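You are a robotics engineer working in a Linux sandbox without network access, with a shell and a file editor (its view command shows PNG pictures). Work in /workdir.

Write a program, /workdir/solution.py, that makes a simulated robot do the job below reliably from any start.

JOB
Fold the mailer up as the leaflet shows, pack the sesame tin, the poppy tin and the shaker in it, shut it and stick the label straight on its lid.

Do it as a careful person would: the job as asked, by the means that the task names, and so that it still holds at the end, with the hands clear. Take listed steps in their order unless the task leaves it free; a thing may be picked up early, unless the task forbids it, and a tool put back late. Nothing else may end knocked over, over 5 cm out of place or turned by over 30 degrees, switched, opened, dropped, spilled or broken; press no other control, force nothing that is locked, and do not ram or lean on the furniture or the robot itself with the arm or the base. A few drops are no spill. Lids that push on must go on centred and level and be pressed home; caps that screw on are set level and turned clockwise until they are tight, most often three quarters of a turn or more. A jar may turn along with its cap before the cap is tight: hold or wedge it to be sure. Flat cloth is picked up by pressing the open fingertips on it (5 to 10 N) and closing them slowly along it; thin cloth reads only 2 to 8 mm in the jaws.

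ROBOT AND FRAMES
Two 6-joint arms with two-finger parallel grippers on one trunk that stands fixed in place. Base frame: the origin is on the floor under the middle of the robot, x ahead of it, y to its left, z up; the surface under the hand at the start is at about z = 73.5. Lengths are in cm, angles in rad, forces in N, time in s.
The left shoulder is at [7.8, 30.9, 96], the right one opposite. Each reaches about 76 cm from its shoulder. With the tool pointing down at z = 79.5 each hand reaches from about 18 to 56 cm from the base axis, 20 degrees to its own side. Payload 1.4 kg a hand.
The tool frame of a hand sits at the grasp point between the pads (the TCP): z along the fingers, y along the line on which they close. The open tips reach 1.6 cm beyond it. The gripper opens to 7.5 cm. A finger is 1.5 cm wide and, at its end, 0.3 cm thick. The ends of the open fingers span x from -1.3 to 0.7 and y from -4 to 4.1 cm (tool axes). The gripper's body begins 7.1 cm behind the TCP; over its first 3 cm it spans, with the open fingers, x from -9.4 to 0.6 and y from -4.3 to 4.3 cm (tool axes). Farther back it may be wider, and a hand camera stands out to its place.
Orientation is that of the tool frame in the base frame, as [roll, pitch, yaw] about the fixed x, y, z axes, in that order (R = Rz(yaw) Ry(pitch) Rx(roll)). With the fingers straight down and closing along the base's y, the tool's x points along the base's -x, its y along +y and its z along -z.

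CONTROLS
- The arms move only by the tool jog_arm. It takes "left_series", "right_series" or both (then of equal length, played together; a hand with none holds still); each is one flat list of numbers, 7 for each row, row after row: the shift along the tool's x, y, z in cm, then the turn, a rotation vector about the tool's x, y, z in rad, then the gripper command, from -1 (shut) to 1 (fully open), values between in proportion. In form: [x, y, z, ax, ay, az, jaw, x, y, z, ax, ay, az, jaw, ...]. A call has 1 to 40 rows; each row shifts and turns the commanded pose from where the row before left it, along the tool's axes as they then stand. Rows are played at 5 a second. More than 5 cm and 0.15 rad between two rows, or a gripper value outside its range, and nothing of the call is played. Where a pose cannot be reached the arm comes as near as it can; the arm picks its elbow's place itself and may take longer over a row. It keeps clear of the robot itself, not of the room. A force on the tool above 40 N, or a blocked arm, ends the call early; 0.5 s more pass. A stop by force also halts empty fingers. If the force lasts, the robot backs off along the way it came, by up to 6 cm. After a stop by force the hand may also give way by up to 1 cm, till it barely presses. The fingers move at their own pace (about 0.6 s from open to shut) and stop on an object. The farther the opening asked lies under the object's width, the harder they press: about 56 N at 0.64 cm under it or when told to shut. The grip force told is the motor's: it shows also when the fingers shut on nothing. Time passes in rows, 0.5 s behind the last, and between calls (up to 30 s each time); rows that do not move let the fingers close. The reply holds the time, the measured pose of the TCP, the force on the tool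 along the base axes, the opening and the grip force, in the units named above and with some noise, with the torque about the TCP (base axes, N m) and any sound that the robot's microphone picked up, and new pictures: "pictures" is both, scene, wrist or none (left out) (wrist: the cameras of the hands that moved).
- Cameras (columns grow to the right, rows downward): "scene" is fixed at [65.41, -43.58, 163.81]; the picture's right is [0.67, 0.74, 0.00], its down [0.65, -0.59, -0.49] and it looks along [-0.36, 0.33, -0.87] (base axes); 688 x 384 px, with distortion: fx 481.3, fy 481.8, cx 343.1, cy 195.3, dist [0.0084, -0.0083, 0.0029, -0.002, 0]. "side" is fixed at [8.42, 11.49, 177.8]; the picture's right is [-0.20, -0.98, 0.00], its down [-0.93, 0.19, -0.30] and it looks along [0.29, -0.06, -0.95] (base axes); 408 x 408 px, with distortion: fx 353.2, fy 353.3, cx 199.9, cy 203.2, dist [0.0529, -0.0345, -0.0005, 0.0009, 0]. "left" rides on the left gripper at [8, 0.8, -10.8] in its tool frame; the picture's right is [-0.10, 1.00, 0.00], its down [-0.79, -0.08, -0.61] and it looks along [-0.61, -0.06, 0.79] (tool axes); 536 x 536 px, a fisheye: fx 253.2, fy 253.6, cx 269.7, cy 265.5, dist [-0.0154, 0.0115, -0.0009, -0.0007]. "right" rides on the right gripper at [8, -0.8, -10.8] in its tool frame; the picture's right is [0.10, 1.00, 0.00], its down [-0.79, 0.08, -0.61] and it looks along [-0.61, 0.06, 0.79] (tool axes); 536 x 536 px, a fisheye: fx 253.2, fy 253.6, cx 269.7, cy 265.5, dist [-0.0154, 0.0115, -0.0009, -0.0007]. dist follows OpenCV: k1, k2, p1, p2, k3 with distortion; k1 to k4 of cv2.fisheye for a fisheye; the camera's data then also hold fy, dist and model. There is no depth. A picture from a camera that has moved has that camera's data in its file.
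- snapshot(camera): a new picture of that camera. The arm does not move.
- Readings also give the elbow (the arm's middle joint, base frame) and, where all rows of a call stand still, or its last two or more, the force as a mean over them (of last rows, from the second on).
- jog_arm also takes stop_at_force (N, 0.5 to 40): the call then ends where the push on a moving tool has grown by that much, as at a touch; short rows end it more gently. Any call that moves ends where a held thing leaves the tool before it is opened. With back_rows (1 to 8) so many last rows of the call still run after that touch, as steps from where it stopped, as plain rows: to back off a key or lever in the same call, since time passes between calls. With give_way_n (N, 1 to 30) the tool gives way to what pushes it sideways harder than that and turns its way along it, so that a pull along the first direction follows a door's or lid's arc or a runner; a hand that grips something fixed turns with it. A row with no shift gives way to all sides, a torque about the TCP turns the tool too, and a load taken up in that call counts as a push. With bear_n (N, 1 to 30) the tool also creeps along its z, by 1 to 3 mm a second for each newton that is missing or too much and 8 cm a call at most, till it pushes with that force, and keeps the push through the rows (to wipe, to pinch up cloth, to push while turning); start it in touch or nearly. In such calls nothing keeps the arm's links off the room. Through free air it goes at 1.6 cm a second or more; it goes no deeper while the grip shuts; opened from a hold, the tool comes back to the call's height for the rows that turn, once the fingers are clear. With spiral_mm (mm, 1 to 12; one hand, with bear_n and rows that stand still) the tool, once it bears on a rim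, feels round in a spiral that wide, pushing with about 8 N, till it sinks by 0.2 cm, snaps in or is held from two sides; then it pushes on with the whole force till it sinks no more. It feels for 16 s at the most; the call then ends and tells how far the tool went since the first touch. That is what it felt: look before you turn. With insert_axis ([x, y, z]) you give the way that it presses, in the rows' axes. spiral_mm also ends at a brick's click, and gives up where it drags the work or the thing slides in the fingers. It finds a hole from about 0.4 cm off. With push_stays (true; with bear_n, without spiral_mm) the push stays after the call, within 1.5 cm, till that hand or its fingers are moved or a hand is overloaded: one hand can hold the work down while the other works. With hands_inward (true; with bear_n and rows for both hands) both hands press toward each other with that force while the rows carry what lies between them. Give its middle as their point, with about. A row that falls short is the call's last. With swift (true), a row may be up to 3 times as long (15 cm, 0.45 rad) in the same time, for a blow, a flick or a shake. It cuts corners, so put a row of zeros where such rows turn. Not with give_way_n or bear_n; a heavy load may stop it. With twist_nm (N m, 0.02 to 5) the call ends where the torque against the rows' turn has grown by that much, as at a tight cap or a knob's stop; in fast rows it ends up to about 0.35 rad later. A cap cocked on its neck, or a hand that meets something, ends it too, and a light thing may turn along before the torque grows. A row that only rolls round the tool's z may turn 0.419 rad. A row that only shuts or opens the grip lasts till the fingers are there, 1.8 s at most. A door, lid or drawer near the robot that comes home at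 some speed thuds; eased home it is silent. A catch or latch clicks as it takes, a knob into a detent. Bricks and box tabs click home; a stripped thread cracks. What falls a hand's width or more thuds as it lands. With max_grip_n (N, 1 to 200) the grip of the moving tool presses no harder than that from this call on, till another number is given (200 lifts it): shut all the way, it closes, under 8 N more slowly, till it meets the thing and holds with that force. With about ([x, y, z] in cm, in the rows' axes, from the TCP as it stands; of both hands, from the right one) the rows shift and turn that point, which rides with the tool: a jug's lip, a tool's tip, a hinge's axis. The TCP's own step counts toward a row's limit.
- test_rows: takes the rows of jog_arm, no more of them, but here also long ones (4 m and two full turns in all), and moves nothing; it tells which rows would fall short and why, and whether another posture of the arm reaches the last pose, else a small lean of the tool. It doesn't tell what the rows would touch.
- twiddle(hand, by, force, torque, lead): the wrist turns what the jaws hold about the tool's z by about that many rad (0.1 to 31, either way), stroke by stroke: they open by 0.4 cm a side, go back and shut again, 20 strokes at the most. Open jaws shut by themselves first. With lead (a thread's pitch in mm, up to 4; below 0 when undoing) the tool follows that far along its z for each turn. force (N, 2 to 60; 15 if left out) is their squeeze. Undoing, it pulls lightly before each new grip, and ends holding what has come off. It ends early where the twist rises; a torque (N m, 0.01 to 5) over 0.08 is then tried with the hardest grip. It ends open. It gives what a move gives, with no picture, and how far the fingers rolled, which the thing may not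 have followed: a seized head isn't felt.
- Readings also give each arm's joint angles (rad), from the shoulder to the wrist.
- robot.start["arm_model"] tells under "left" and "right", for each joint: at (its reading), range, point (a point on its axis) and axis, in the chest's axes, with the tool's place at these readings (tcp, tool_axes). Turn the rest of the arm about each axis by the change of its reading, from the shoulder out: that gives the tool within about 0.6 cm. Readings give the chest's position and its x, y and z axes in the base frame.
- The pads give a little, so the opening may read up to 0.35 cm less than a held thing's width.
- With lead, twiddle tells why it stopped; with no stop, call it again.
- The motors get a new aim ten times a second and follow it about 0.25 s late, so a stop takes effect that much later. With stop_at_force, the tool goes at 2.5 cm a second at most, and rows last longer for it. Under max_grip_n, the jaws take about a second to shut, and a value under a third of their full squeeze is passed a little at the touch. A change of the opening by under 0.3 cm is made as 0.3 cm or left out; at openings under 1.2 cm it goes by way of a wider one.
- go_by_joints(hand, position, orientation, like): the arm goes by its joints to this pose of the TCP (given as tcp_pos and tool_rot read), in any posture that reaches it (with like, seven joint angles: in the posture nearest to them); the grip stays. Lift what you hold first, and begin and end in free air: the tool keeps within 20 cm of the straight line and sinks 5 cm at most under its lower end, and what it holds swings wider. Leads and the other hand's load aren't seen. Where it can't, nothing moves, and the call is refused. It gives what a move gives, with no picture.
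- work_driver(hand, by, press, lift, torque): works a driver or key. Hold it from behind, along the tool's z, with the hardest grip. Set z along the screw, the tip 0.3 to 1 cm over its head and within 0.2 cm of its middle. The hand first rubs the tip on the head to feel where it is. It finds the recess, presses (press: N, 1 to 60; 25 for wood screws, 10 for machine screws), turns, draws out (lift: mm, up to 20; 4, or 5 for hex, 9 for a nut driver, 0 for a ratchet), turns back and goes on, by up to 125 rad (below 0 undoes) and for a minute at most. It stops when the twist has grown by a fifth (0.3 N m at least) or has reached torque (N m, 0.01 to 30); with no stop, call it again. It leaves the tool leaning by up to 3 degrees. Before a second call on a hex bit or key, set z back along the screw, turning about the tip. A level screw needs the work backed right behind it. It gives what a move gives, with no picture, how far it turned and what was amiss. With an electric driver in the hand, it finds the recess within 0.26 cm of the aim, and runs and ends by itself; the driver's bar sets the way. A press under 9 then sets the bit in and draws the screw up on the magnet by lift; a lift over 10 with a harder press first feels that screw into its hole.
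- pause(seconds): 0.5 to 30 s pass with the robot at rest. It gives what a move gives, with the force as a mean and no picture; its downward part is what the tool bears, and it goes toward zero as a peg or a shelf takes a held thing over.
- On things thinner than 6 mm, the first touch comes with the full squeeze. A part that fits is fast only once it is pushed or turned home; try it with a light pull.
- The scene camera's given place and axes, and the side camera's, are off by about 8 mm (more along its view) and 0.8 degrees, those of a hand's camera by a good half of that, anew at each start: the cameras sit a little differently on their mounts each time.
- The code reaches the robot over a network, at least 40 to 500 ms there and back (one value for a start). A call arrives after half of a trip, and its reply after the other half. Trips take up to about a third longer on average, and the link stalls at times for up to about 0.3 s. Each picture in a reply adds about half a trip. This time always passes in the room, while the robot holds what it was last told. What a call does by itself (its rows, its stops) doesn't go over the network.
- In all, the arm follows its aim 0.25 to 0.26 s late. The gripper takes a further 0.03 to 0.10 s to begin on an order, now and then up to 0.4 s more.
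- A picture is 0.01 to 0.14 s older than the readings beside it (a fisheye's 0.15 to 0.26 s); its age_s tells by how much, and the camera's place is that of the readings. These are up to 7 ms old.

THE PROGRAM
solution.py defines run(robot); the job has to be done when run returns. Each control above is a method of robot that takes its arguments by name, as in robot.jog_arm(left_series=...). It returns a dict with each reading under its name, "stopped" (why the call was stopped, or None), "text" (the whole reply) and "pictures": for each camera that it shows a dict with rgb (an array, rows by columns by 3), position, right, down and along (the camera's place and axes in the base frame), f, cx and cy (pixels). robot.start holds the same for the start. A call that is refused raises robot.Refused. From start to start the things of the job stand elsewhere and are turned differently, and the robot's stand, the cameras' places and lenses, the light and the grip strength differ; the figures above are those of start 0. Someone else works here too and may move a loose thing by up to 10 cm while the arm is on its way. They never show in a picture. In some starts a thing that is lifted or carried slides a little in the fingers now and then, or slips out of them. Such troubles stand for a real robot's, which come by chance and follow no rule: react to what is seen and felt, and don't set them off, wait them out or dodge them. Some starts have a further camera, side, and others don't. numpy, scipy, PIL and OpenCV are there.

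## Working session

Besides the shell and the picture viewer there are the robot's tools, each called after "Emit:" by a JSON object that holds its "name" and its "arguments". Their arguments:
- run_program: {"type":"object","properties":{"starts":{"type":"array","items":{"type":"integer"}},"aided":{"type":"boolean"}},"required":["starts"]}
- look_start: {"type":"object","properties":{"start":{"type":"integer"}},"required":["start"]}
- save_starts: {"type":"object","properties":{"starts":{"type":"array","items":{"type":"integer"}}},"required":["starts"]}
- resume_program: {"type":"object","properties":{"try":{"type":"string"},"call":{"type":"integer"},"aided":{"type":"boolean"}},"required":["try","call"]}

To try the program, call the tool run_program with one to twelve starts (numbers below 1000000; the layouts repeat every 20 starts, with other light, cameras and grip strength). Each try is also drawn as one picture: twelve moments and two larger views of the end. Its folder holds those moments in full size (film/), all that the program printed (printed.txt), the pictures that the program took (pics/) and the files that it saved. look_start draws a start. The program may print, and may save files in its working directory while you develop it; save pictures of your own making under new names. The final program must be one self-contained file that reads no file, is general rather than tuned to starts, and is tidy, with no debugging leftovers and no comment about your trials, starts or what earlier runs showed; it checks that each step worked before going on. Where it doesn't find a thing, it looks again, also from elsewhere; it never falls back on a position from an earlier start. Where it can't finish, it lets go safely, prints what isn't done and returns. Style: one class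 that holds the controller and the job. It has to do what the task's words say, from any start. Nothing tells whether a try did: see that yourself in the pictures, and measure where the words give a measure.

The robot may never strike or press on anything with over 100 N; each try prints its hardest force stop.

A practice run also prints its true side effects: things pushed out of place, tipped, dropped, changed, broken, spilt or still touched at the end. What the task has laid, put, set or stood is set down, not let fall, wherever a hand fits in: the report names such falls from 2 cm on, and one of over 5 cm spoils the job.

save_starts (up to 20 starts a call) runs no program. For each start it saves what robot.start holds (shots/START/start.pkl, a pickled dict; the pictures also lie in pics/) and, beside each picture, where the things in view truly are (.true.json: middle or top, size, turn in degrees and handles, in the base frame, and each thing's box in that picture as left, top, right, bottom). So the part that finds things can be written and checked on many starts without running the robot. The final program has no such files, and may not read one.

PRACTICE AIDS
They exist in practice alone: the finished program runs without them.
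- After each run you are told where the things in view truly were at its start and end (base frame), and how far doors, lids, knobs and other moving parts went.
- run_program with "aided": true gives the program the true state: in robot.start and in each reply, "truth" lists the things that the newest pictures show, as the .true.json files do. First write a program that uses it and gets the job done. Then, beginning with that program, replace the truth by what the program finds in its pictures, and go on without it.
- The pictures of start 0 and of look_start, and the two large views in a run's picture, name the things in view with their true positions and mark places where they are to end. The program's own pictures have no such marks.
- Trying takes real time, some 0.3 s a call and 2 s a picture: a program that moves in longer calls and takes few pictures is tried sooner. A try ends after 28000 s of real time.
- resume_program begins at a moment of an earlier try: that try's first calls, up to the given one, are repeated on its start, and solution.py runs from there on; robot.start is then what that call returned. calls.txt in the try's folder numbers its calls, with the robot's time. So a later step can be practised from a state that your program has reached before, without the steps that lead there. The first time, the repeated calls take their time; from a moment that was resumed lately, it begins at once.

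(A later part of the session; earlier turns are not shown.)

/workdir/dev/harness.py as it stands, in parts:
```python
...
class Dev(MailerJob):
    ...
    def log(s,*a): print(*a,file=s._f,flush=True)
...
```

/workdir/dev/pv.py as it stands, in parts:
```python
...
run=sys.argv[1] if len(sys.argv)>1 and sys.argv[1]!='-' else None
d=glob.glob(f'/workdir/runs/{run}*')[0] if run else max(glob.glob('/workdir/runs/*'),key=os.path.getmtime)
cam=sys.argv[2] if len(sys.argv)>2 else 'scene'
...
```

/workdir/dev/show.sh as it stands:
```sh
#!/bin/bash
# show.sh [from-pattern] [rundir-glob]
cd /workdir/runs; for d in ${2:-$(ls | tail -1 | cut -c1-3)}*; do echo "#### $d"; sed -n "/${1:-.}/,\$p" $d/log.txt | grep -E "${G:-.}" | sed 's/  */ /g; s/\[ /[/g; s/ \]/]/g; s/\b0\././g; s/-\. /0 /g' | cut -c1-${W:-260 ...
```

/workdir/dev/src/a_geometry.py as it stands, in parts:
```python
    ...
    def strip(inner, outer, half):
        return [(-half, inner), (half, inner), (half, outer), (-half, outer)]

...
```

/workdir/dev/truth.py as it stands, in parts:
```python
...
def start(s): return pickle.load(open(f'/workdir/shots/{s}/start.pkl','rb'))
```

```bash
cd /workdir/dev; G='== (END|GAVE|CRASH)|== 9' ./show.sh . 061; N=60 W=200 ./show.sh "== 11" 061_start16
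```

```text
#### 061_start0
== 9 roll a side wall call 95 t 420 757
== GAVE UP could not roll a side wall
#### 061_start13
== 9 roll a side wall call 92 t 441 763
== GAVE UP could not roll a side wall
#### 061_start16
== 9 roll a side wall call 85 t 375 669
== END 148 682 1225
#### 061_start7
== 9 roll a side wall call 93 t 437 764
== GAVE UP could not roll a side wall
#### 061_start16
== 11 pack_all call 104 t 458 838
 PLACE [41.4 7.9 -.5] .0 [7.7 9. 9. 9. 9. 9. 9. 9. 9. 9.]
105 pick_up l [-.1 -.1 6.9] e [-.1 -.1 -.1] w 7.3 r [1.9 -61.9 13.9] e [-.1 -.2 -.1] w 7.0 BW=89
106 check_held l [.2 0 9.3] e [.2 0 .2] w 5.3 sesame=(37.9,49.7,81.9,0)
107 confirm l [-1. -5.6 10.1] e [0 .1 .1] w 5.3 r [-2.8 -20.5 14.] e [-.1 -.3 -.] w 7.0 sesame=(41,2.1,82.7,11)
 SEE 282 .92 [41.5 7.9 -.3] err [-.5 .1 -.3]
108 check_held l [0 -5.4 3.] e [-.1 .3 .3] w 5.3 sesame=(42,2.2,75.5,11)
109 act l [-4. 20. 12.1] e [0 0 .1] w 6.1 M=(41.8,7.8,-1,0) sesame=(42,2.2,75,0)
110 look l [-3. 20. 14.2] e [.1 . .2] w 7.0 r [-3. -20.1 14.2] e [-.1 0 .2] w 7.0
 SEE 491 .98 [41.1 7.9 -.7] err [-.7 .1 .3]
 PLACE [41.1 7.9 -.7] .0 [7.7 9. 9. 9. 9. 9. 9. 9. 9. 9.]
111 pick_up l [. .2 7.2] e [. .2 .2] w 7.3 r [-16.2 -54.4 14.2] e [-.1 0 .2] w 7.0 L=-2
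112 check_held l [-.1 -.1 9.1] e [-.1 -.1 .] w 5.3 poppyt=(55.8,42.3,81.7,0)
113 confirm l [-1. .4 10.] e [. . .] w 5.3 r [-2.4 -20.1 14.2] e [-.1 . .2] w 7.0 poppyt=(40.9,8.6,82.7,11)
 SEE 323 .95 [41.2 7.7 -.] err [-.6 -.1 1.]
114 check_held l [-.1 .6 2.8] e [-.2 .2 .1] w 5.3 poppyt=(41.8,8.4,75.5,11)
115 act l [-4. 20.1 12.2] e [0 .1 .2] w 6.1 M=(41.5,7.8,0,0) poppyt=(42,8.4,75,0) sesame=(41.8,2.2,75,0)
116 look l [-2.9 20. 14.2] e [.1 . .2] w 7.0 r [-2.9 -20. 14.2] e [.1 . .2] w 7.0
 SEE 494 .97 [40.9 7.8 -.9] err [-.6 . -.9]
 PLACE [40.9 7.8 -.9] .0 [7.6 9. 9. 9. 9. 9. 9. 9. 9. 9.]
117 pick_up l [0 .2 7.] e [0 .2 .] w 7.3 r [-9.3 -61.5 14.1] e [.1 . .1] w 7.0
118 check_held l [0 . 9.2] e [0 . .1] w 4.3 shaker=(48.9,49.6,82.2,0)
119 confirm l [-1. 5.9 10.2] e [0 -.1 .2] w 4.3 r [-2.3 -20.2 14.1] e [. . .1] w 7.0 shaker=(40.7,13.9,83.5,11)
 SEE 361 .91 [41. 7.7 .1] err [-.5 -.1 .1]
120 check_held !! the left forearm leant on something, up to 5 N l [2.7 5.2 4.7] e [2.6 -.8 2.] w 4.3 M=(41.5,7.8,0,2) poppyt=(42,8.4,75.2,2) sesame=(41.9,2.2,75.2,2) shaker=(44.4,12.9,77.9,17)
121 act !! the left forearm leant on something, up to 7 N l [-4.1 20.1 12.3] e [-.1 .1 .3] w 5.1 M=(41.7,7.9,-2,0) poppyt=(42.3,8.5,75,0) sesame=(41.9,2.3,75,0) shaker=(44.5,12.8,75.5,0)
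122 look l [-2.9 20. 14.2] e [.1 0 .2] w 7.0 r [-3. -20. 14.2] e [. 0 .2] w 7.0
 SEE 489 .98 [41.1 8. -1.8] err [-.6 .1 .2]
== 12 crease the lid call 122 t 529 952
 PLACE [41.1 8. -1.8] .0 [3.9 8. 5.8 3.7 9. 9. 9. 9. 2.9 9.]
123 confirm l [-3.6 19.6 14.2] e [.1 0 .2] w 7.0 r [-5.5 -4.3 8.7] e [.2 .2 .2] w 4.5
 SEE 418 .94 [41.1 8. -1.3] err [-.6 .1 .7]
124 hold_front r [-5.3 -1.5 3.2] e [.3 .5 .2] w .2 M=(41.9,7.9,-2,0) poppyt=(42.5,8.5,75,0) shaker=(44.7,12.9,75.5,0)
125 confirm l [-3.6 19.6 14.2] e [.1 0 .2] w 7.0 r [-5.4 -1.5 3.1] e [.3 .5 .1] w .2
 SEE 354 .91 [41.2 8.1 -1.2] err [-.7 .2 .8]
126 sweep_wing l [5.5 7.8 11.5] e [.1 1. .2] w .4 L=0 LLW=172
127 sweep_wing l [5.5 7.8 11.4] e [.1 1. .1] w .4
128 confirm l [5.4 7.6 11.4] e [. .8 .1] w .4 r [-3.9 -19.9 14.1] e [.1 .1 .1] w .0 M=(42,7.6,0,0) poppyt=(42.6,8.2,75,0) sesame=(42.3,2,75,0) shaker=(44.7,12.6,75.5,0)
 SEE 372 .83 [41.3 7.6 -.2] err [-.7 0 -.2]
129 sweep_wing r [5.9 -7.6 13.8] e [.5 -.8 .3] w .6 M=(42.1,7.4,0,0) RLW=172 poppyt=(42.7,8,75,0) sesame=(42.5,1.8,75,0) shaker=(44.8,12.4,75.5,0)
130 crease_flap r [5.9 -1.8 20.2] e [.3 .2 .2] w .2 RLW=100
131 act l [5.4 7.8 11.4] e [0 .6 .1] w .4 r [.5 -3.6 19.9] e [.1 . .3] w 4.6 L=2 TF=63
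132 act l [1.5 7.2 9.5] e [.1 .2 .3] w .4 r [-8.7 -15.8 15.3] e [.3 .2 .3] w 4.6 BW=91 L=50 M=(42.7,6.8,3,0) poppyt=(43.2,7.4,75,0) sesame=(43.2,1.2,75,0) shaker=(45.1,11.9,75.5,0)
133 act l [1.2 18.9 15.3] e [.2 -.1 .3] w 5.0 r [-8.7 -15.7 15.3] e [.3 .3 .3] w 4.6 LLW=104 M=(42.8,6.3,3,0) poppyt=(43.3,7,75,0) sesame=(43.4,.8,75,0) shaker=(45.2,11.5,75.5,0)
134 look l [-3. 19.9 14.3] e [. 0 .3] w 6.9 r [-2.6 -19.8 14.2] e [.3 .2 .2] w 6.9
 SEE 473 .97 [42.2 6.3 3.1] err [-.6 . .1] L=36~0/50? TF=60~1/62? LLW=106~4/104 RLW=96~14/100
== 13 shut the lid call 134 t 594 1078
 PLACE [42.2 6.3 3.1] .0 [6.9 9. 9. 9. 9. 9. 9. 9. 9. 9.]
135 confirm l [10.2 8. 12.3] e [.2 0 .3] w .0 r [-4.6 .3 18.7] e [.2 .3 .2] w 6.6 L=33
 SEE 425 .97 [42.1 6.4 3.3] err [-.7 .1 .3]
136 shut l [7.1 0 3.4] e [.1 0 .2] w .0 r [-6.1 .2 11.] e [.1 .2 -.] w 6.6 L=50 TF=78
137 shut l [6.7 -.1 3.8] e [-.3 -.1 .6] w .0 r [-3.9 -.5 8.4] e [.1 -.5 -.4] w 6.0 L=52 M=(43,6.2,6,0) TF=116 sesame=(43.7,.6,75,0)
138 shut r [-3.6 -.6 6.7] e [.8 -.6 .7] w 4.8 L=64 M=(43.3,6.1,8,0) poppyt=(43.7,6.8,75,0) sesame=(44.1,.5,75,0)
139 act l [8.3 12.1 12.2] e [.3 .1 .2] w .0 r [-2.6 .2 16.2] e [.4 .2 .2] w 6.5 L=92 M=(42.3,5.6,8,0) TF=88 poppyt=(42.6,6.3,75,0) sesame=(43.1,0,75,0) shaker=(44.2,11.1,75.5,0)
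140 look l [-2. 20.1 14.3] e [0 -.1 .3] w 7.0 r [-3.7 -19.6 14.3] e [.4 .2 .3] w 6.8
 SEE 458 .99 [41.7 5.6 7.9] err [-.6 . -.1] L=89~1/92? TF=88~15/88?
== 14 stick_label call 140 t 620 1121
 PLACE [41.7 5.6 7.9] .0 [5.4 9. 9. 3.9 9. 9. 9. 9. 9. 9.]
 PLACE [41.7 5.6 7.9] .0 [5.4 9. 9. 4.8 9. 9. 9. 9. 9. 9.]
 PLACE [41.7 5.6 7.9] .0 [5.4 9. 8. 6.5 9. 9. 9. 9. 9. 9.]
```

View /workdir/runs/061_start16/film.png

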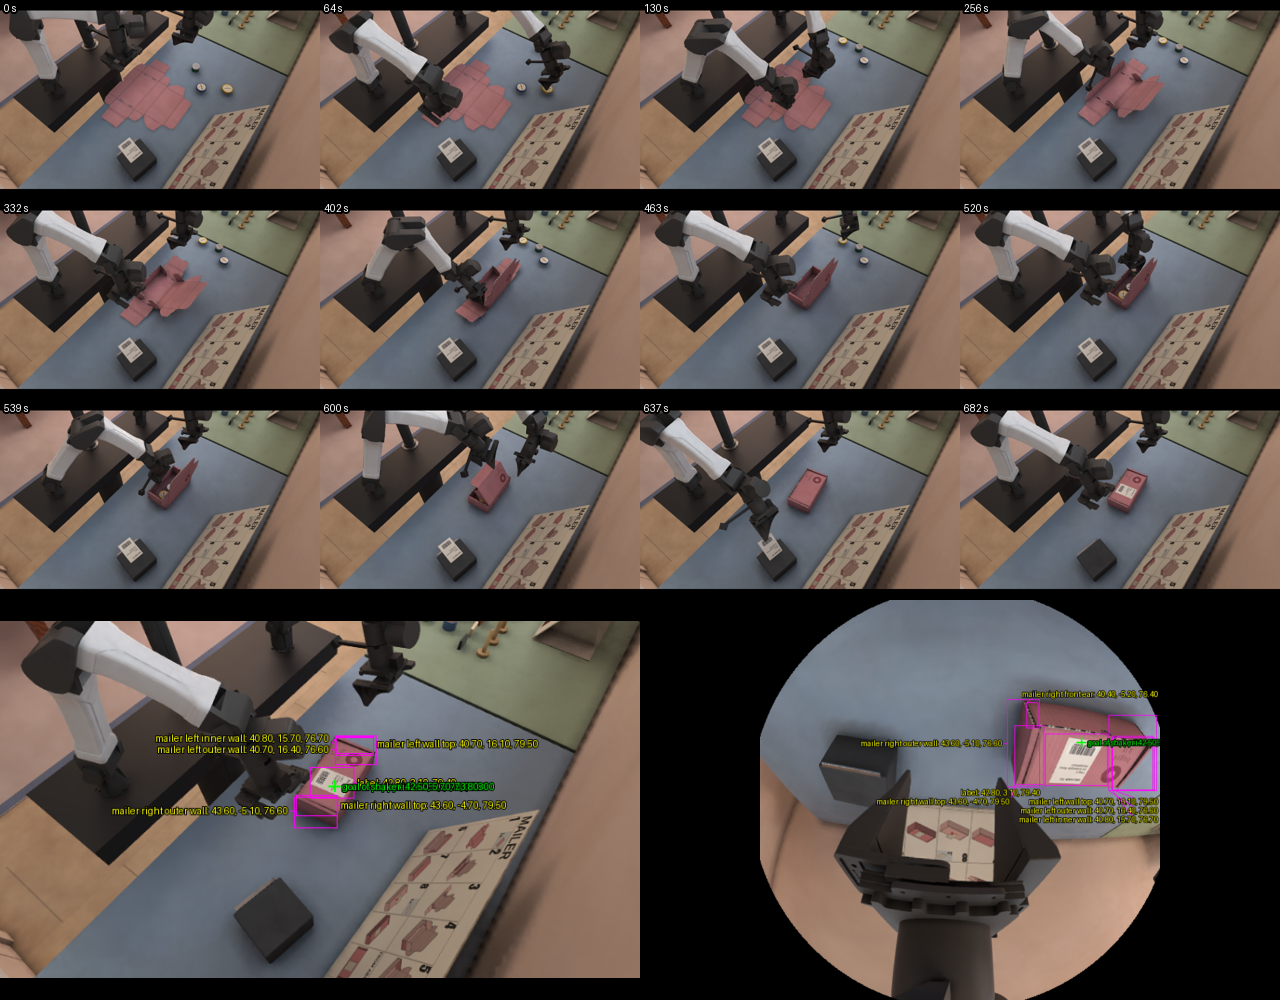

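```bash
cd /workdir/dev; for s in 0 7 13; do N=25 W=170 ./show.sh "== 7" 061_start$s | grep -v PLACE | sed -E 's/ [lr] \[[^]]*\] e \[[^]]*\] w (7.0|6.9|7.1)//g'; done
```

```text
#### 061_start0
== 7 lift a side flap call 83 t 354 639
84 confirm l [-5.6 5.5 8.8] e [.1 -.1 .2] w 4.5 FW=85
 SEE 445 .9 [37.3 3.6 -4.6] err [-.1 .2 .4]
85 hold_front l [-5.9 5.2 2.6] e [-.2 .2 .] w .2 BW=41 FW=90 M=(37.2,3.4,-5,0)
86 act l [-5.6 5. 10.] e [. . .4] w 2.9 FW=87 LOW=21 M=(37.3,3.2,-5,2) ROW=-8 RWT=2
87 look
 SEE 522 .95 [37.3 3.6 -4.3] err [0 .4 .7] LOW=19~1/21 BW=42~0/41?
== 8 lift a side flap call 87 t 377 681
88 confirm r [-5.6 -5.3 8.6] e [.1 .3 .] w 4.5
 SEE 417 .87 [37.2 3.9 -4.2] err [-.1 .7 .8]
89 hold_front r [-5.7 -5. 2.3] e [0 . -.3] w .2 FW=89 M=(37.5,3.2,-4,2)
90 act r [-5.6 -4.9 9.7] e [.1 .1 .1] w 3.0 FW=87 LOW=10 M=(37.6,3.3,-4,0) ROW=11
91 look
 SEE 486 .89 [37.5 3.6 -4.2] err [-.1 .3 -.2] ROW=12~1/11 BW=41~0/41?
92 confirm r [-5.5 -5.3 8.6] e [.1 .2 -.] w 4.5
 SEE 384 .82 [37.4 3.8 -4.2] err [-.2 .5 -.2]
93 hold_front r [-5.7 -5. 2.3] e [-.1 0 -.3] w .2 FW=89
94 act r [-5.5 -4.9 9.7] e [.2 .1 .1] w 3.0 FW=87 M=(37.8,3.3,-4,0) ROW=20
95 look LOW=8
 SEE 463 .88 [37.7 3.6 -4.4] err [-.1 .3 -.4] ROW=21~1/20 BW=41~0/42?
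== 9 roll a side wall call 95 t 420 757
#### 061_start7
== 7 lift a side flap call 85 t 391 682
86 confirm l [-5.8 5.5 8.6] e [-.1 . .1] w 4.5 BW=40 FW=86
 SEE 439 .85 [39. 5.4 -3.1] err [.9 . -1.1]
87 hold_front l [-5.8 5.2 2.4] e [-.2 .2 -.2] w .2 FW=89 M=(37.7,5.3,-3,0)
88 act l [-5.7 5. 9.5] e [0 . -.1] w 3.0 LOW=21
89 look
 SEE 542 .97 [38.8 5.6 -3.5] err [1. .2 -.5] LOW=22~0/21 BW=40~0/41?
== 8 lift a side flap call 89 t 414 726
90 confirm r [-5.3 -5.5 8.8] e [.3 . .2] w 4.5
 SEE 436 .88 [38.7 5.6 -3.7] err [.9 .2 -.7]
91 hold_front r [-5.6 -5.1 2.6] e [.1 -.1 -.] w .2 M=(38.3,5.4,-3,0)
92 act r [-5.2 -5.1 9.7] e [.4 -.1 .1] w 3.0 M=(38.4,5.1,-3,0) ROW=20
93 look LOW=0
 SEE 520 .85 [39.3 5.2 -3.3] err [.9 .1 -.3] ROW=20~1/20 BW=40~0/41?
== 9 roll a side wall call 93 t 437 764
94 confirm r [4.9 -10.4 10.4] e [.1 . .1] w 4.0 L=-1
 SEE 395 .79 [39.2 5.3 -3.2] err [.8 .2 -.2]
95 confirm r [3.6 -10.2 2.6] e [.3 .3 .1] w .2 BW=90 M=(38.4,5,-2,0)
 SEE 321 .77 [39.3 5.3 -2.1] err [.9 .3 -.1]
96 roll_side_wall l [. 11.3 3.4] e [. .1 .1] w 4.9
97 roll_side_wall l [.2 10.4 1.8] e [.2 -.1 -.1] w .2 LFE=89 M=(38.6,5.1,-3,1)
98 roll_side_wall l [-.5 10.6 .2] e [-.5 .1 -.8] w .3 M=(38.2,5.1,-2,0)
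#### 061_start13
== 7 lift a side flap call 81 t 375 657
82 confirm r [-5.8 -4.9 8.4] e [-.2 .1 .] w 4.4 BW=42 FW=79
 SEE 333 .84 [41.1 2.5 -22.3] err [-.7 .3 .7]
83 hold_front r [-5.6 -2.1 3.2] e [.1 .4 .2] w .2 FW=90 M=(42,2.3,-22,0)
84 look M=(41.3,7.6,-1,0)
 SEE 441 .94 [40.6 7.8 -.2] err [-.7 .2 .8]
85 confirm l [-5.5 5.2 8.6] e [.2 -.4 .1] w 4.7 FW=79
 SEE 388 .86 [40.6 7.7 -.2] err [-.7 .1 .8]
86 hold_front l [-5.7 4.8 2.3] e [-.1 -.2 -.3] w .2 FW=90 M=(41.4,7.6,-1,1)
87 act l [-5.5 4.9 9.6] e [.1 -.1 .] w 2.9 FW=79 LOW=21 M=(41.5,7.9,-1,0) ROW=2
88 look
 SEE 436 .94 [40.8 8. -.] err [-.7 .1 1.] LOW=21~0/21 BW=41~0/42?
== 8 lift a side flap call 88 t 416 726
89 confirm r [-5.5 -5.2 8.6] e [.2 .3 .] w 4.5
 SEE 362 .89 [40.8 8.2 -.1] err [-.7 .3 .9]
90 hold_front r [-5.7 -4.9 2.4] e [-.1 .1 -.2] w .2 FW=90 M=(41.4,7.9,0,0)
91 act r [-5.7 -4.9 9.6] e [-.1 .1 .] w 3.0 FW=79 LOW=-6 M=(41.4,7.9,0,2) ROW=20
92 look
 SEE 378 .8 [40.9 8. -.1] err [-.5 .1 -.1] ROW=18~1/20 BW=42~0/42?
== 9 roll a side wall call 92 t 441 763
93 confirm r [4.8 -10.4 10.4] e [.1 .1 .] w 4.0
```

```bash
cd /workdir/dev; cat > sh.py <<'E'
#!/usr/bin/env python3
"""sh.py RUN[:s1,s2] [from-step[-to-step]] [c from-to]: compact log"""
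import sys,re,glob,os
run,_,ss=sys.argv[1].partition(':');a=sys.argv[2] if len(sys.argv)>2 else '0-99';bycall=a[0]=='c';a=a.lstrip('c').split('-');lo,hi=int(a[0]),int(a[-1]);G=os.environ.get('G');V=os.environ.get('V')
for d in ([f'/workdir/runs/{run}_start{s}' for s in ss.split(',')] if ss else sorted(glob.glob(f'/workdir/runs/{run}*'),key=lambda d:int(re.search(r'start(\d+)',d)[1]))):
    print('####',d.split('/')[-1]);k=n=0;out=[]
    for l in open(d+'/log.txt'):
        l=re.sub(r' +',' ',l.strip()).replace('[ ','[').replace(' ]',']')
        m=re.match(r'== (\d+)',l);k=int(m[1]) if m else k
        m=re.match(r'(\d+) ',l);n=int(m[1]) if m else n
        if not lo<=(n if bycall else k)<=hi or (G and not re.search(G,l)): continue
        def hand(m):
            e=[float(x) for x in m[3].split()];w=float(m[4]);big=max(map(abs,e))>.45
            return f" {m[1]}"+(f"[{m[2]}]" if V else '')+(f"e[{m[3]}]" if big or V else '')+(f"w{m[4]}" if w<6.5 else '') if big or V or (.05<w<2) or (w<5.5 and 'check_held' in l) else ''
        l=re.sub(r' ([lr]) \[([^]]*)\] e \[([^]]*)\] w (\S+)',hand,l)
        if l.startswith('PLACE') and not V:
            m=re.match(r'PLACE (\[.*?\]) (\S+) (.*)',l);l=l if float(m[2])>1.5 else 'P'+m[1]
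        if l.startswith('SEE') and not V: l=re.sub(r'SEE (\d+) (\S+) \[[^]]*\] err ',r'S\1 \2 ',l)
        l=re.sub(r'\b0\.(\d)',r'.\1',l);l=re.sub(r'-?0\.(?=[ \]])','0',l);l=re.sub(r'(\d)\.(?=[ \]])',r'\1',l)[:int(os.environ.get('W',230))]
        if l[0] in 'SP' and out and not G: out[-1]+=' | '+l
        else: out.append((f'({n}) ' if G and not l[0].isdigit() else '')+l)
    print('\n'.join(out[:int(os.environ.get('N',300))]))
E
chmod +x sh.py; ./sh.py 061:13 0-6; G='CAL|FOUND' ./sh.py 061:0,7,16
```

```text
#### 061_start13
== 0 survey call 0 t 0 0
1 survey labelf=(35,-32,77.2,-16,0)
2 survey
3 survey
4 survey
5 survey
6 survey
7 survey
8 survey
9 survey
10 survey
CAL [-.6 -.8 .5 1.1 -.9 -1.2 0 0 .1 .3 .3 .4 .1 0 -.1 .4 -.3 0] [0 -.8 .6 .9 -.5 2.5 0 0 .1 .3 .2 .4 -.2 .2 .1 .1 .1 0]
FOUND [29.6 .4 -22] [33.2 28] [48 28.8] [48 39.2] [30.7 -30.9 -16] [61.2 6] 2 True TRUE (30.4, .3, -22.0) (33.9, 27.6) (48.3, 28.4) (49.1, 38.8) (31.3, -30.9, 81.0, -16.0)
== 1 clear_table call 10 t 39 76
11 pick_up
12 check_held lw4.3 shaker=(48.9,38.8,76.5,1)
13 check_held lw4.3 shaker=(49.2,49.1,75.2,1)
14 act shaker=(49.2,49.1,75.2,0)
15 look | S512 .97 [-.8 .1 0]
16 pick_up
17 check_held lw5.3 poppyt=(48.6,28.8,79.1,0)
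18 check_held lw5.3 poppyt=(38.2,49.2,74.7,1)
19 act poppyt=(38.3,49.1,74.7,0)
20 look | S509 .98 [-.9 .1 0]
21 pick_up
22 check_held lw5.2 sesame=(34.1,27.5,76.4,0)
23 check_held lw5.2 sesame=(30.9,41.7,74.7,1)
24 act sesame=(30.9,41.7,74.7,0)
25 look | S510 .97 [-.9 .1 0]
26 pick_up
27 check_held lw5.2 sesame=(30.9,42,76.3,0)
28 check_held lw5.2 sesame=(30.7,41.6,74.7,1)
29 act sesame=(30.7,41.5,74.7,0)
30 look | S510 .97 [-.9 .1 0]
31 pick_up le[-.5 -.1 -.2]
32 check_held lw5.2 sesame=(30.9,41.7,76.4,0)
33 check_held lw5.2 sesame=(30.6,41.5,74.7,1)
34 act sesame=(30.6,41.5,74.7,0)
35 look | S511 .97 [-.8 .1 0]
36 pick_up
37 check_held !! stopped in row 5 (left hand): the force on the tool passed its limit at 40 N (the readings are from after the le[-.2 -.1 -1.5]
FAIL set the sesame tin aside stopped in row 5 (left hand): the force on the tool passed its limit at 40 N (the readings are from after the stop); the commanded pose is now the measured one
38 let_go
39 look | S510 .98 [-.8 .1 0]
40 pick_up
41 check_held lw5.2 sesame=(30.4,41.9,76.4,1)
42 check_held lw5.2 sesame=(30.3,41.6,74.7,1)
43 act sesame=(30.4,41.4,74.7,0)
44 look | S512 .98 [-.9 .1 0]
== 2 fold a back ear call 44 t 161 255 | P[29.5 .4 -22]
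45 confirm | S359 .97 [-.7 0 -.3]
46 fold_back_ear
47 fold_back_ear LBE=8
48 act LBE=91
49 look | S543 .98 [-.8 .1 0] LBE=94~2/91?
== 3 fold a back ear call 49 t 186 298 | P[31 3 0]
50 confirm | S495 .98 [-.6 .2 -.2]
51 look M=(31.3,2,-11,0) | S557 .99 [-.7 .2 .6] | P[30.6 2.2 -10.4]
52 confirm | S368 .9 [-.6 .2 .5]
53 fold_back_ear
54 fold_back_ear RBE=6
55 act RBE=91
56 look | S569 .98 [-.8 .1 .7] RBE=93~3/91
== 4 raise the walls call 56 t 226 366 | P[31 3 0]
57 confirm | S481 .97 [-.8 .2 .5]
58 look M=(31.5,2.5,-7,0) | S572 .98 [-.8 .1 .2] | P[30.7 2.6 -6.8]
59 confirm | S518 .95 [-.7 .1 .2]
60 raise_walls lw0.2
61 raise_walls le[.2 -.6 .4]w0.2 BW=79 M=(34.3,2.1,-9,0)
62 raise_walls lw0.2 BW=38 M=(32.9,2.1,-7,38) | S404 .95 [-1.8 .2 .3] tilt=38~0/?
63 raise_walls re[.9 .2 -.1]w0.2 BW=71 FW=16 M=(35.4,1.9,-7,72)
64 act re[.7 .2 -.5]w0.2 BW=92 FW=10 M=(39.5,1.4,-6,94)
65 act FW=55 M=(32.3,2.2,-7,0)
66 act
67 look | S519 .97 [-.8 0 .5] BW=45~0/92? FW=54~1/55? tilt=-0~0/?
== 5 crease the front wall call 67 t 292 491 | P[35 4 -6]
68 confirm | S386 .91 [-.8 .1 .4]
69 look M=(34.6,3.3,-7,0) | S496 .99 [-.7 .1 .2] | P[33.9 3.4 -6.8]
70 confirm BW=44 | S408 .97 [-.7 .2 .2]
71 confirm re[.3 1 1]w0.3 FW=81 M=(35.1,3.9,-6,3) | S273 .76 [-.4 .3 .7]
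72 crease_front rw0.3 BW=40 FW=140 LFE=-7 M=(35.7,3.7,-5,0) RFE=-7
73 act FW=78 LFE=-1 M=(41.1,2.3,-24,0) RFE=-1
74 look | S446 .93 [-.7 .2 -.1] FW=80~1/78? BW=38~0/40?
== 6 fold the front ears call 74 t 335 570 | P[40.4 2.5 -24.1]
75 confirm | S383 .88 [-.7 .3 -.2]
76 hold_front rw0.2 FW=90
77 confirm rw0.2 | S325 .82 [-.7 .3 .4]
78 sweep_front_ear le[.6 .5 -.1]w0.6 LFE=172 M=(41.7,1.8,-25,0)
79 sweep_front_ear le[.5 .5 -.2]w0.6 re[.5 -.8 -.3]w0.7 M=(41.9,1.8,-24,0) RFE=172
80 act LFE=103 M=(41.8,2.2,-23,0) RFE=101
81 look | S418 .92 [-.8 .2 .7] LFE=92~14/103 RFE=90~15/101
#### 061_start0
(10) CAL [.4 -.7 .3 -.4 1.9 .8 0 0 .1 .3 .3 .4 -.3 .4 .5 -.1 .3 0] [.3 -.6 .2 0 .9 2.3 0 0 .1 .4 .3 .4 -.6 0 0 -.1 .3 0]
(10) FOUND [27.5 -10.8 -11.8] [54.6 9] [47.4 32] [45.2 5.6] [35.9 -40.3 26.5] [62.6 -6] 0 True TRUE (27.8, -11.0, -12.0) (54.9, 8.4) (47.6, 31.8) (45.6, 5.2) (36.1, -40.3, 81.0, 27.0)
#### 061_start7
(10) CAL [1.4 -.1 -1.1 -2.1 2.5 -1.2 0 .1 0 .3 .6 .4 -1 -.1 .4 0 .1 0] [-.5 -.1 -.9 -.8 -1 -2.6 0 0 0 .5 .6 .4 -.2 -.6 0 -.3 0 0]
(10) FOUND [28.8 -4.3 -24.2] [64 10.8] [35.6 29.4] [51.6 25.2] [48.2 -37.1 5.9] [61.9 -16] -4 True TRUE (28.1, -4.4, -24.0) (63.5, 10.9) (34.5, 29.2) (50.5, 25.3) (47.5, -36.8, 81.0, 7.0)
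#### 061_start16
(10) CAL [-.1 -1 1.1 .2 1.9 8.8 0 0 .1 .2 .4 .4 -.1 .5 -.3 -.1 .1 -.1] [.3 -.8 .3 0 0 0 0 0 .1 .3 .3 .4 -.1 .5 -.6 -.3 0 0]
(10) FOUND [27.7 -1.7 1.9] [65.8 25.6] [54.2 17.8] [45 28.2] [47.9 -29.8 -12] [66.8 -12] -2 True TRUE (28.3, -1.7, 1.0) (66.3, 25.2) (54.9, 18.0) (45.6, 27.9) (48.3, -29.9, 81.0, -12.0)
```

```bash
cd /workdir/dev; V=1 ./sh.py 061:16 14-16 | grep -v PLACE; python3 vt.py 061:16 141r 142r 143r 143l 142l 148r
```

```text
#### 061_start16
141 take_label l[-20.3 53 6.8]e[0 -.1 .3] r[-6.8 .3 6.1]e[.2 .3 .1]w3.9
142 take_label l[-20.3 53 6.8]e[0 -.1 .3] r[-.3 .1 9.2]e[.2 .1 .2]w0.0 label=(49.7,-30.2,87.9,-13,50)
143 confirm l[4.1 12 11.4]e[.1 0 .4]w0.0 r[.5 -2.1 15]e[.3 .2 .1]w0.0 label=(44.6,3.6,85.6,7,50) | SEE 468 .99 [41.7 5.6 8.5] err [-.6 0 .5]
== 15 look call 143 t 641 1155
144 look l[1.8 -1.8 7]e[0 -.2 .3]w0.0 r[-2.2 -2.1 7.5]e[.3 .2 .1]w0.0 label=(43.3,3.1,80.4,8,2)
145 look l[0 -4.1 6.9]e[0 0 .2]w0.0 r[-9.8 -13.9 13]e[.2 .1 0]w1.5 label=(42.8,3.1,79.4,8,2)
146 look l[-3.8 -4 6.2]e[-.1 .1 .2]w0.0 r[-9.8 -13.9 13]e[.2 .1 0]w1.5 sesame=(42.9,0,75,0)
147 look l[3.6 -2.3 7.5]e[-.1 0 .2]w0.0 r[-9.9 -14 13]e[.1 0 0]w1.5 M=(42.1,5.7,8,0) poppyt=(42.4,6.4,75,0)
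148 look l[.2 20.3 14.3]e[.2 .1 .3] r[-5.8 -19.1 14]e[.1 .2 0] | SEE 464 .99 [41.5 5.7 8.1] err [-.6 0 .1]
== END 148 682 1225
```

View /workdir/dev/v.png

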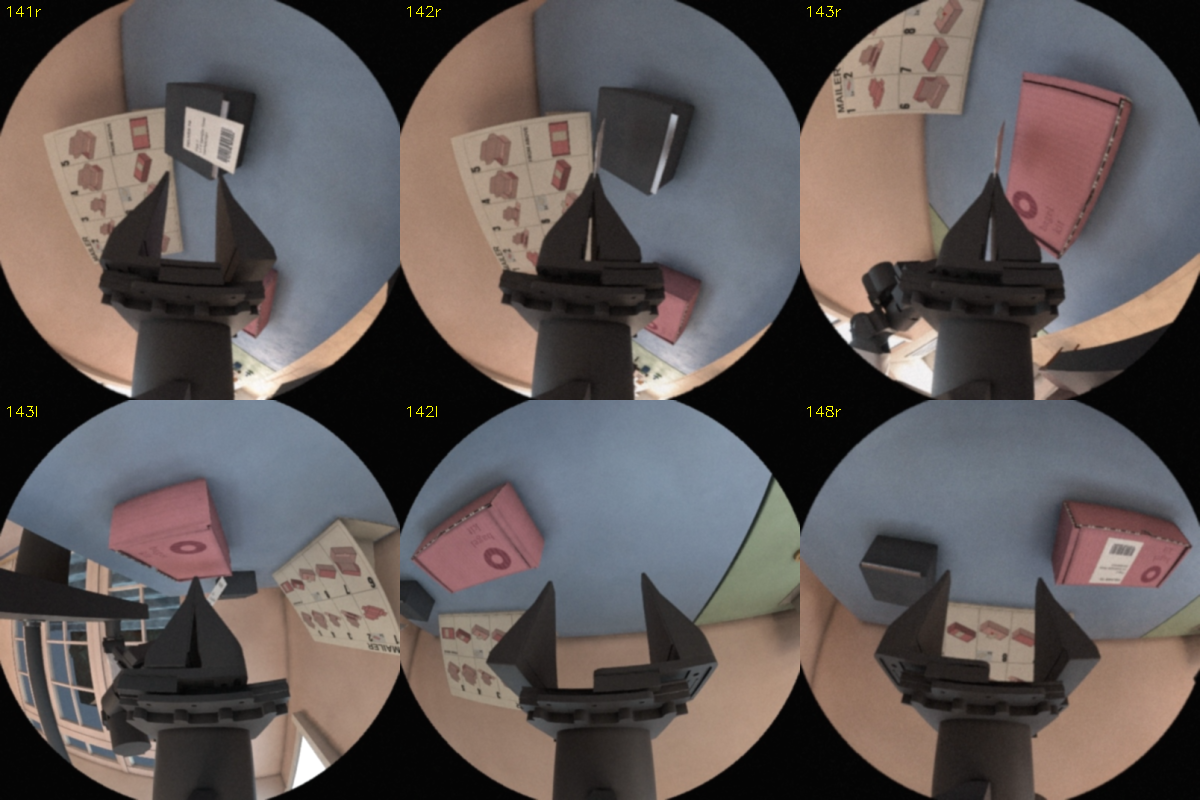

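```bash
cd /workdir/dev; ./sh.py 061:16,0,7 1 | grep -v " act "; ./sh.py 061:0,7 4-6 | grep -v "confirm | S\|[0-9] act$"
```

```text
#### 061_start16
== 1 clear_table call 10 t 32 69
11 pick_up shaker=(49.3,32.4,75.2,0)
FAIL set the shaker aside the shaker has moved
12 let_go
13 look | S490 .98 [-.7 0 .9]
14 pick_up
15 check_held lw4.3 shaker=(49.1,32.5,76.6,0)
16 check_held lw4.3 shaker=(49,49.4,75.2,1)
18 look | S495 .98 [-.7 0 .8]
19 pick_up
20 check_held lw5.2 sesame=(66.3,25.4,78.7,1)
21 check_held lw5.2 sesame=(37.9,49.2,74.7,0)
22 act
23 look | S490 .97 [-.7 0 .9]
24 pick_up
25 check_held lw5.2 poppyt=(54.5,18.3,75.8,1)
26 check_held lw5.2 poppyt=(55.7,41.8,74.7,1)
28 look | S489 .97 [-.7 0 .8]
29 pick_up
30 check_held lw5.3 poppyt=(55.4,41.6,75.7,1)
31 check_held lw5.3 poppyt=(55.8,41.7,74.7,0)
32 act
33 look | S492 .98 [-.7 0 .8]
34 pick_up
35 check_held le[-.4 0 -.5]w5.2 poppyt=(55.4,41.8,75.7,1)
36 check_held lw5.2 poppyt=(55.9,41.9,74.7,0)
37 act
38 look | S493 .97 [-.7 0 .8]
#### 061_start0
== 1 clear_table call 10 t 34 73
11 pick_up
12 check_held lw5.3 poppyt=(47.5,31.9,76.1,1)
13 check_held lw5.3 poppyt=(48.8,49.3,74.7,1)
15 look | S492 .96 [-.3 .2 .3]
16 pick_up
17 check_held lw5.2 sesame=(55,8.8,76.2,1)
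18 check_held lw5.2 sesame=(37.5,49,74.8,1)
20 look | S492 .96 [-.4 .2 .3]
21 pick_up
22 check_held lw4.3 shaker=(45.6,5.3,76.5,1)
23 check_held lw4.3 shaker=(42.2,40.2,75.3,1)
25 look | S494 .96 [-.3 .2 .3]
26 pick_up
27 check_held lw4.3 shaker=(42.2,40.6,76.8,0)
28 check_held lw4.3 shaker=(42.4,38.7,75.2,0)
29 act
30 look | S494 .96 [-.3 .1 .3]
31 pick_up
32 check_held lw4.3 shaker=(42.3,38.9,76.8,0)
33 check_held lw4.3 shaker=(42.1,38.8,75.2,0)
34 act
35 look | S493 .96 [-.3 .2 .3]
36 pick_up
37 check_held lw4.3 shaker=(42.2,38.9,76.8,0)
38 check_held lw4.3 shaker=(42.4,38.9,75.3,0)
39 act
40 look | S493 .97 [-.4 .2 .3]
41 pick_up
42 check_held lw4.3 shaker=(42.3,39,76.7,0)
43 check_held lw4.3 shaker=(42.3,40.2,75.2,0)
44 act
45 look | S495 .96 [-.3 .2 .3]
#### 061_start7
== 1 clear_table call 10 t 37 72
11 pick_up
12 check_held lw5.2 poppyt=(35.1,29,76.5,0)
13 check_held lw5.2 poppyt=(34.9,49.8,74.7,0)
14 act
15 look | S445 .96 [.7 0 -.1]
16 pick_up
17 check_held lw4.3 shaker=(50.5,25.4,76.6,1)
18 check_held lw4.3 shaker=(49.5,49.6,75.3,0)
19 act
20 look | S446 .96 [.7 0 -.1]
21 pick_up
22 check_held le[-.4 0 -.5]w5.2 sesame=(63.2,11.2,75.7,1)
23 check_held lw5.2 sesame=(54.3,39.2,74.7,0)
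24 act
25 look | S449 .96 [.7 0 -.1]
26 pick_up
27 check_held lw5.2 sesame=(54.2,39.2,76.1,0)
28 check_held lw5.2 sesame=(54.3,39.3,74.8,0)
29 act
30 look | S446 .96 [.7 0 -.1]
31 pick_up
32 check_held lw5.2 sesame=(54.1,39.4,75.9,1)
33 check_held lw5.2 sesame=(54.4,39.3,74.7,0)
34 act
35 look | S447 .97 [.7 .1 -.1]
36 pick_up
37 check_held lw5.2 sesame=(54.3,39.5,76,1)
38 check_held lw5.2 sesame=(54.3,39.4,74.7,0)
39 act
40 look | S445 .95 [.7 .1 -.1]
41 pick_up
42 check_held lw5.3 sesame=(54.1,39.5,76,1)
43 check_held lw5.3 sesame=(54.2,39.3,74.8,0)
44 act
45 look | S446 .95 [.7 .1 0]
#### 061_start0
== 4 raise the walls call 58 t 216 357 | P[33 5 0]
60 look M=(33.3,3.2,-1,0) | S555 .98 [-.2 .3 -.2] | P[33.1 3.5 -1.2]
62 raise_walls lw0.2 M=(33.2,3.4,-2,0)
63 raise_walls lw0.2 BW=80 M=(33.5,3.5,-4,0)
64 raise_walls lw0.2 BW=38 M=(34.6,3.4,-2,37) | S390 .91 [-1.3 .3 .1] tilt=38~0/?
65 raise_walls re[.9 .2 -.1]w0.2 BW=72 FW=14 M=(37.1,3.4,-2,73)
66 act re[1.2 .1 -.4]w0.2 BW=92 FW=7 L=2 M=(41.7,3.3,-2,95)
67 act FW=54 M=(34.1,3.3,-2,0)
69 look | S501 .98 [-.2 .3 -.1] BW=45~0/92? FW=54~1/54? tilt=0~0/?
== 5 crease the front wall call 69 t 278 481 | P[35 4 -6]
71 look M=(34.8,3.6,-4,0) | S494 .96 [-.1 .3 .1] | P[34.7 3.9 -3.9]
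72 confirm BW=44 | S425 .91 [-.1 .4 .2]
73 confirm re[.6 1.1 1]w0.3 FW=80 M=(35.6,4.6,-3,4) | S300 .75 [-.1 .4 -.6]
74 crease_front re[.6 .6 .5]w0.3 BW=41 FW=139 LFE=-5 M=(36.3,5,-3,0) RFE=-5
75 act FW=86 LFE=-11 M=(37.6,5,-6,0) RFE=-11
76 look | S542 .92 [-.1 .3 .3] FW=79~1/86? BW=39~0/41?
== 6 fold the front ears call 76 t 317 557 | P[37.5 5.3 -5.7]
77 confirm BW=39 | S439 .88 [-.2 .5 .2]
78 hold_front rw0.2 FW=89 M=(38,5.1,-6,0)
79 confirm rw0.2 | S404 .87 [-.2 .5 .4]
80 sweep_front_ear le[.4 .9 -.1]w0.5 LFE=172 M=(38.4,4.9,-7,0)
81 sweep_front_ear le[.5 .7 -.1]w0.5 re[.5 -.6 -.2]w0.7 M=(38.6,4.7,-6,0) RFE=172
82 act LFE=103 M=(37.4,3.4,-5,0) RFE=92
83 look | S524 .95 [-.3 .3 .7] LFE=95~9/103 RFE=90~15/92
#### 061_start7
== 4 raise the walls call 58 t 232 370 | P[33.5 5.5 1.5]
60 look M=(32.5,4.2,-1,0) | S556 .98 [1 .1 -.9] | PLACE [33.5 5.5 1.5] 2.0 [1.6 .7 2.2 4.4 9 1.8 9 9 9 9]
62 look re[.5 .1 .4] M=(32.7,4.9,0,0) | S565 .98 [1 0 -.3] | PLACE [33.7 4.9 -.3] 2.2 [.8 .9 3.1 4.3 9 1.8 9 9 9 9]
63 confirm re[.5 .1 .4] | S502 .95 [.9 .2 -.1]
64 raise_walls lw0.2 M=(32.3,5,-1,0)
65 raise_walls lw0.2 re[.5 .1 .5] BW=79 M=(31.5,5.2,-2,0)
66 raise_walls lw0.2 re[.5 .1 .5] BW=38 LOW=2 M=(33.6,5.1,-1,37) | S360 .94 [-.1 .1 -1.1] tilt=37~0/?
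67 raise_walls re[1 .1 0]w0.2 BW=75 FW=12 M=(36.3,5.1,-1,75)
68 act re[1.5 -.2 -.5]w0.2 BW=92 FW=6 L=2 LOW=0 M=(41.4,4.9,-1,95)
69 act FW=54 M=(33.5,4.8,-1,0)
71 look | S447 .95 [1 -.1 -.9] BW=44~0/92? FW=54~1/54? tilt=1~1/?
== 5 crease the front wall call 71 t 311 521 | P[36 3 -6]
73 look M=(34.5,3.7,-3,0) | S435 .96 [1 .1 -.7] | P[35.5 3.8 -3.7]
74 confirm BW=44 | S339 .87 [1.1 .1 -.1]
75 confirm re[.8 1 1.2]w0.2 FW=78 M=(35.9,4.5,-3,4) | S299 .79 [1.3 .2 .4]
76 crease_front le[.5 .3 -.5]w0.0 re[.1 .4 .5]w0.2 BW=39 FW=139 LFE=-6 M=(36.9,5.1,-1,0) RFE=-6
77 act FW=87 LFE=-16 M=(37.2,5.1,-2,0) RFE=-16
78 look | S597 .91 [.9 .1 -.5] FW=71~0/87? BW=36~0/39?
== 6 fold the front ears call 78 t 352 596 | P[38.1 5.2 -2.5]
80 hold_front rw0.2 BW=37 FW=89 M=(37.8,5.1,-2,0)
81 confirm rw0.2 | S406 .87 [.8 .3 -.4]
82 sweep_front_ear le[.5 .9 -.5]w0.6 LFE=172 M=(38,5,-2,0)
83 sweep_front_ear le[.6 .8 -.5]w0.6 re[.3 -.7 -.3]w0.7 M=(38.3,4.9,-1,0) RFE=172
84 act LFE=103 M=(38.1,5.4,-2,0) RFE=97
85 look | S583 .94 [.9 0 -.9] LFE=90~15/103 RFE=90~15/97
```

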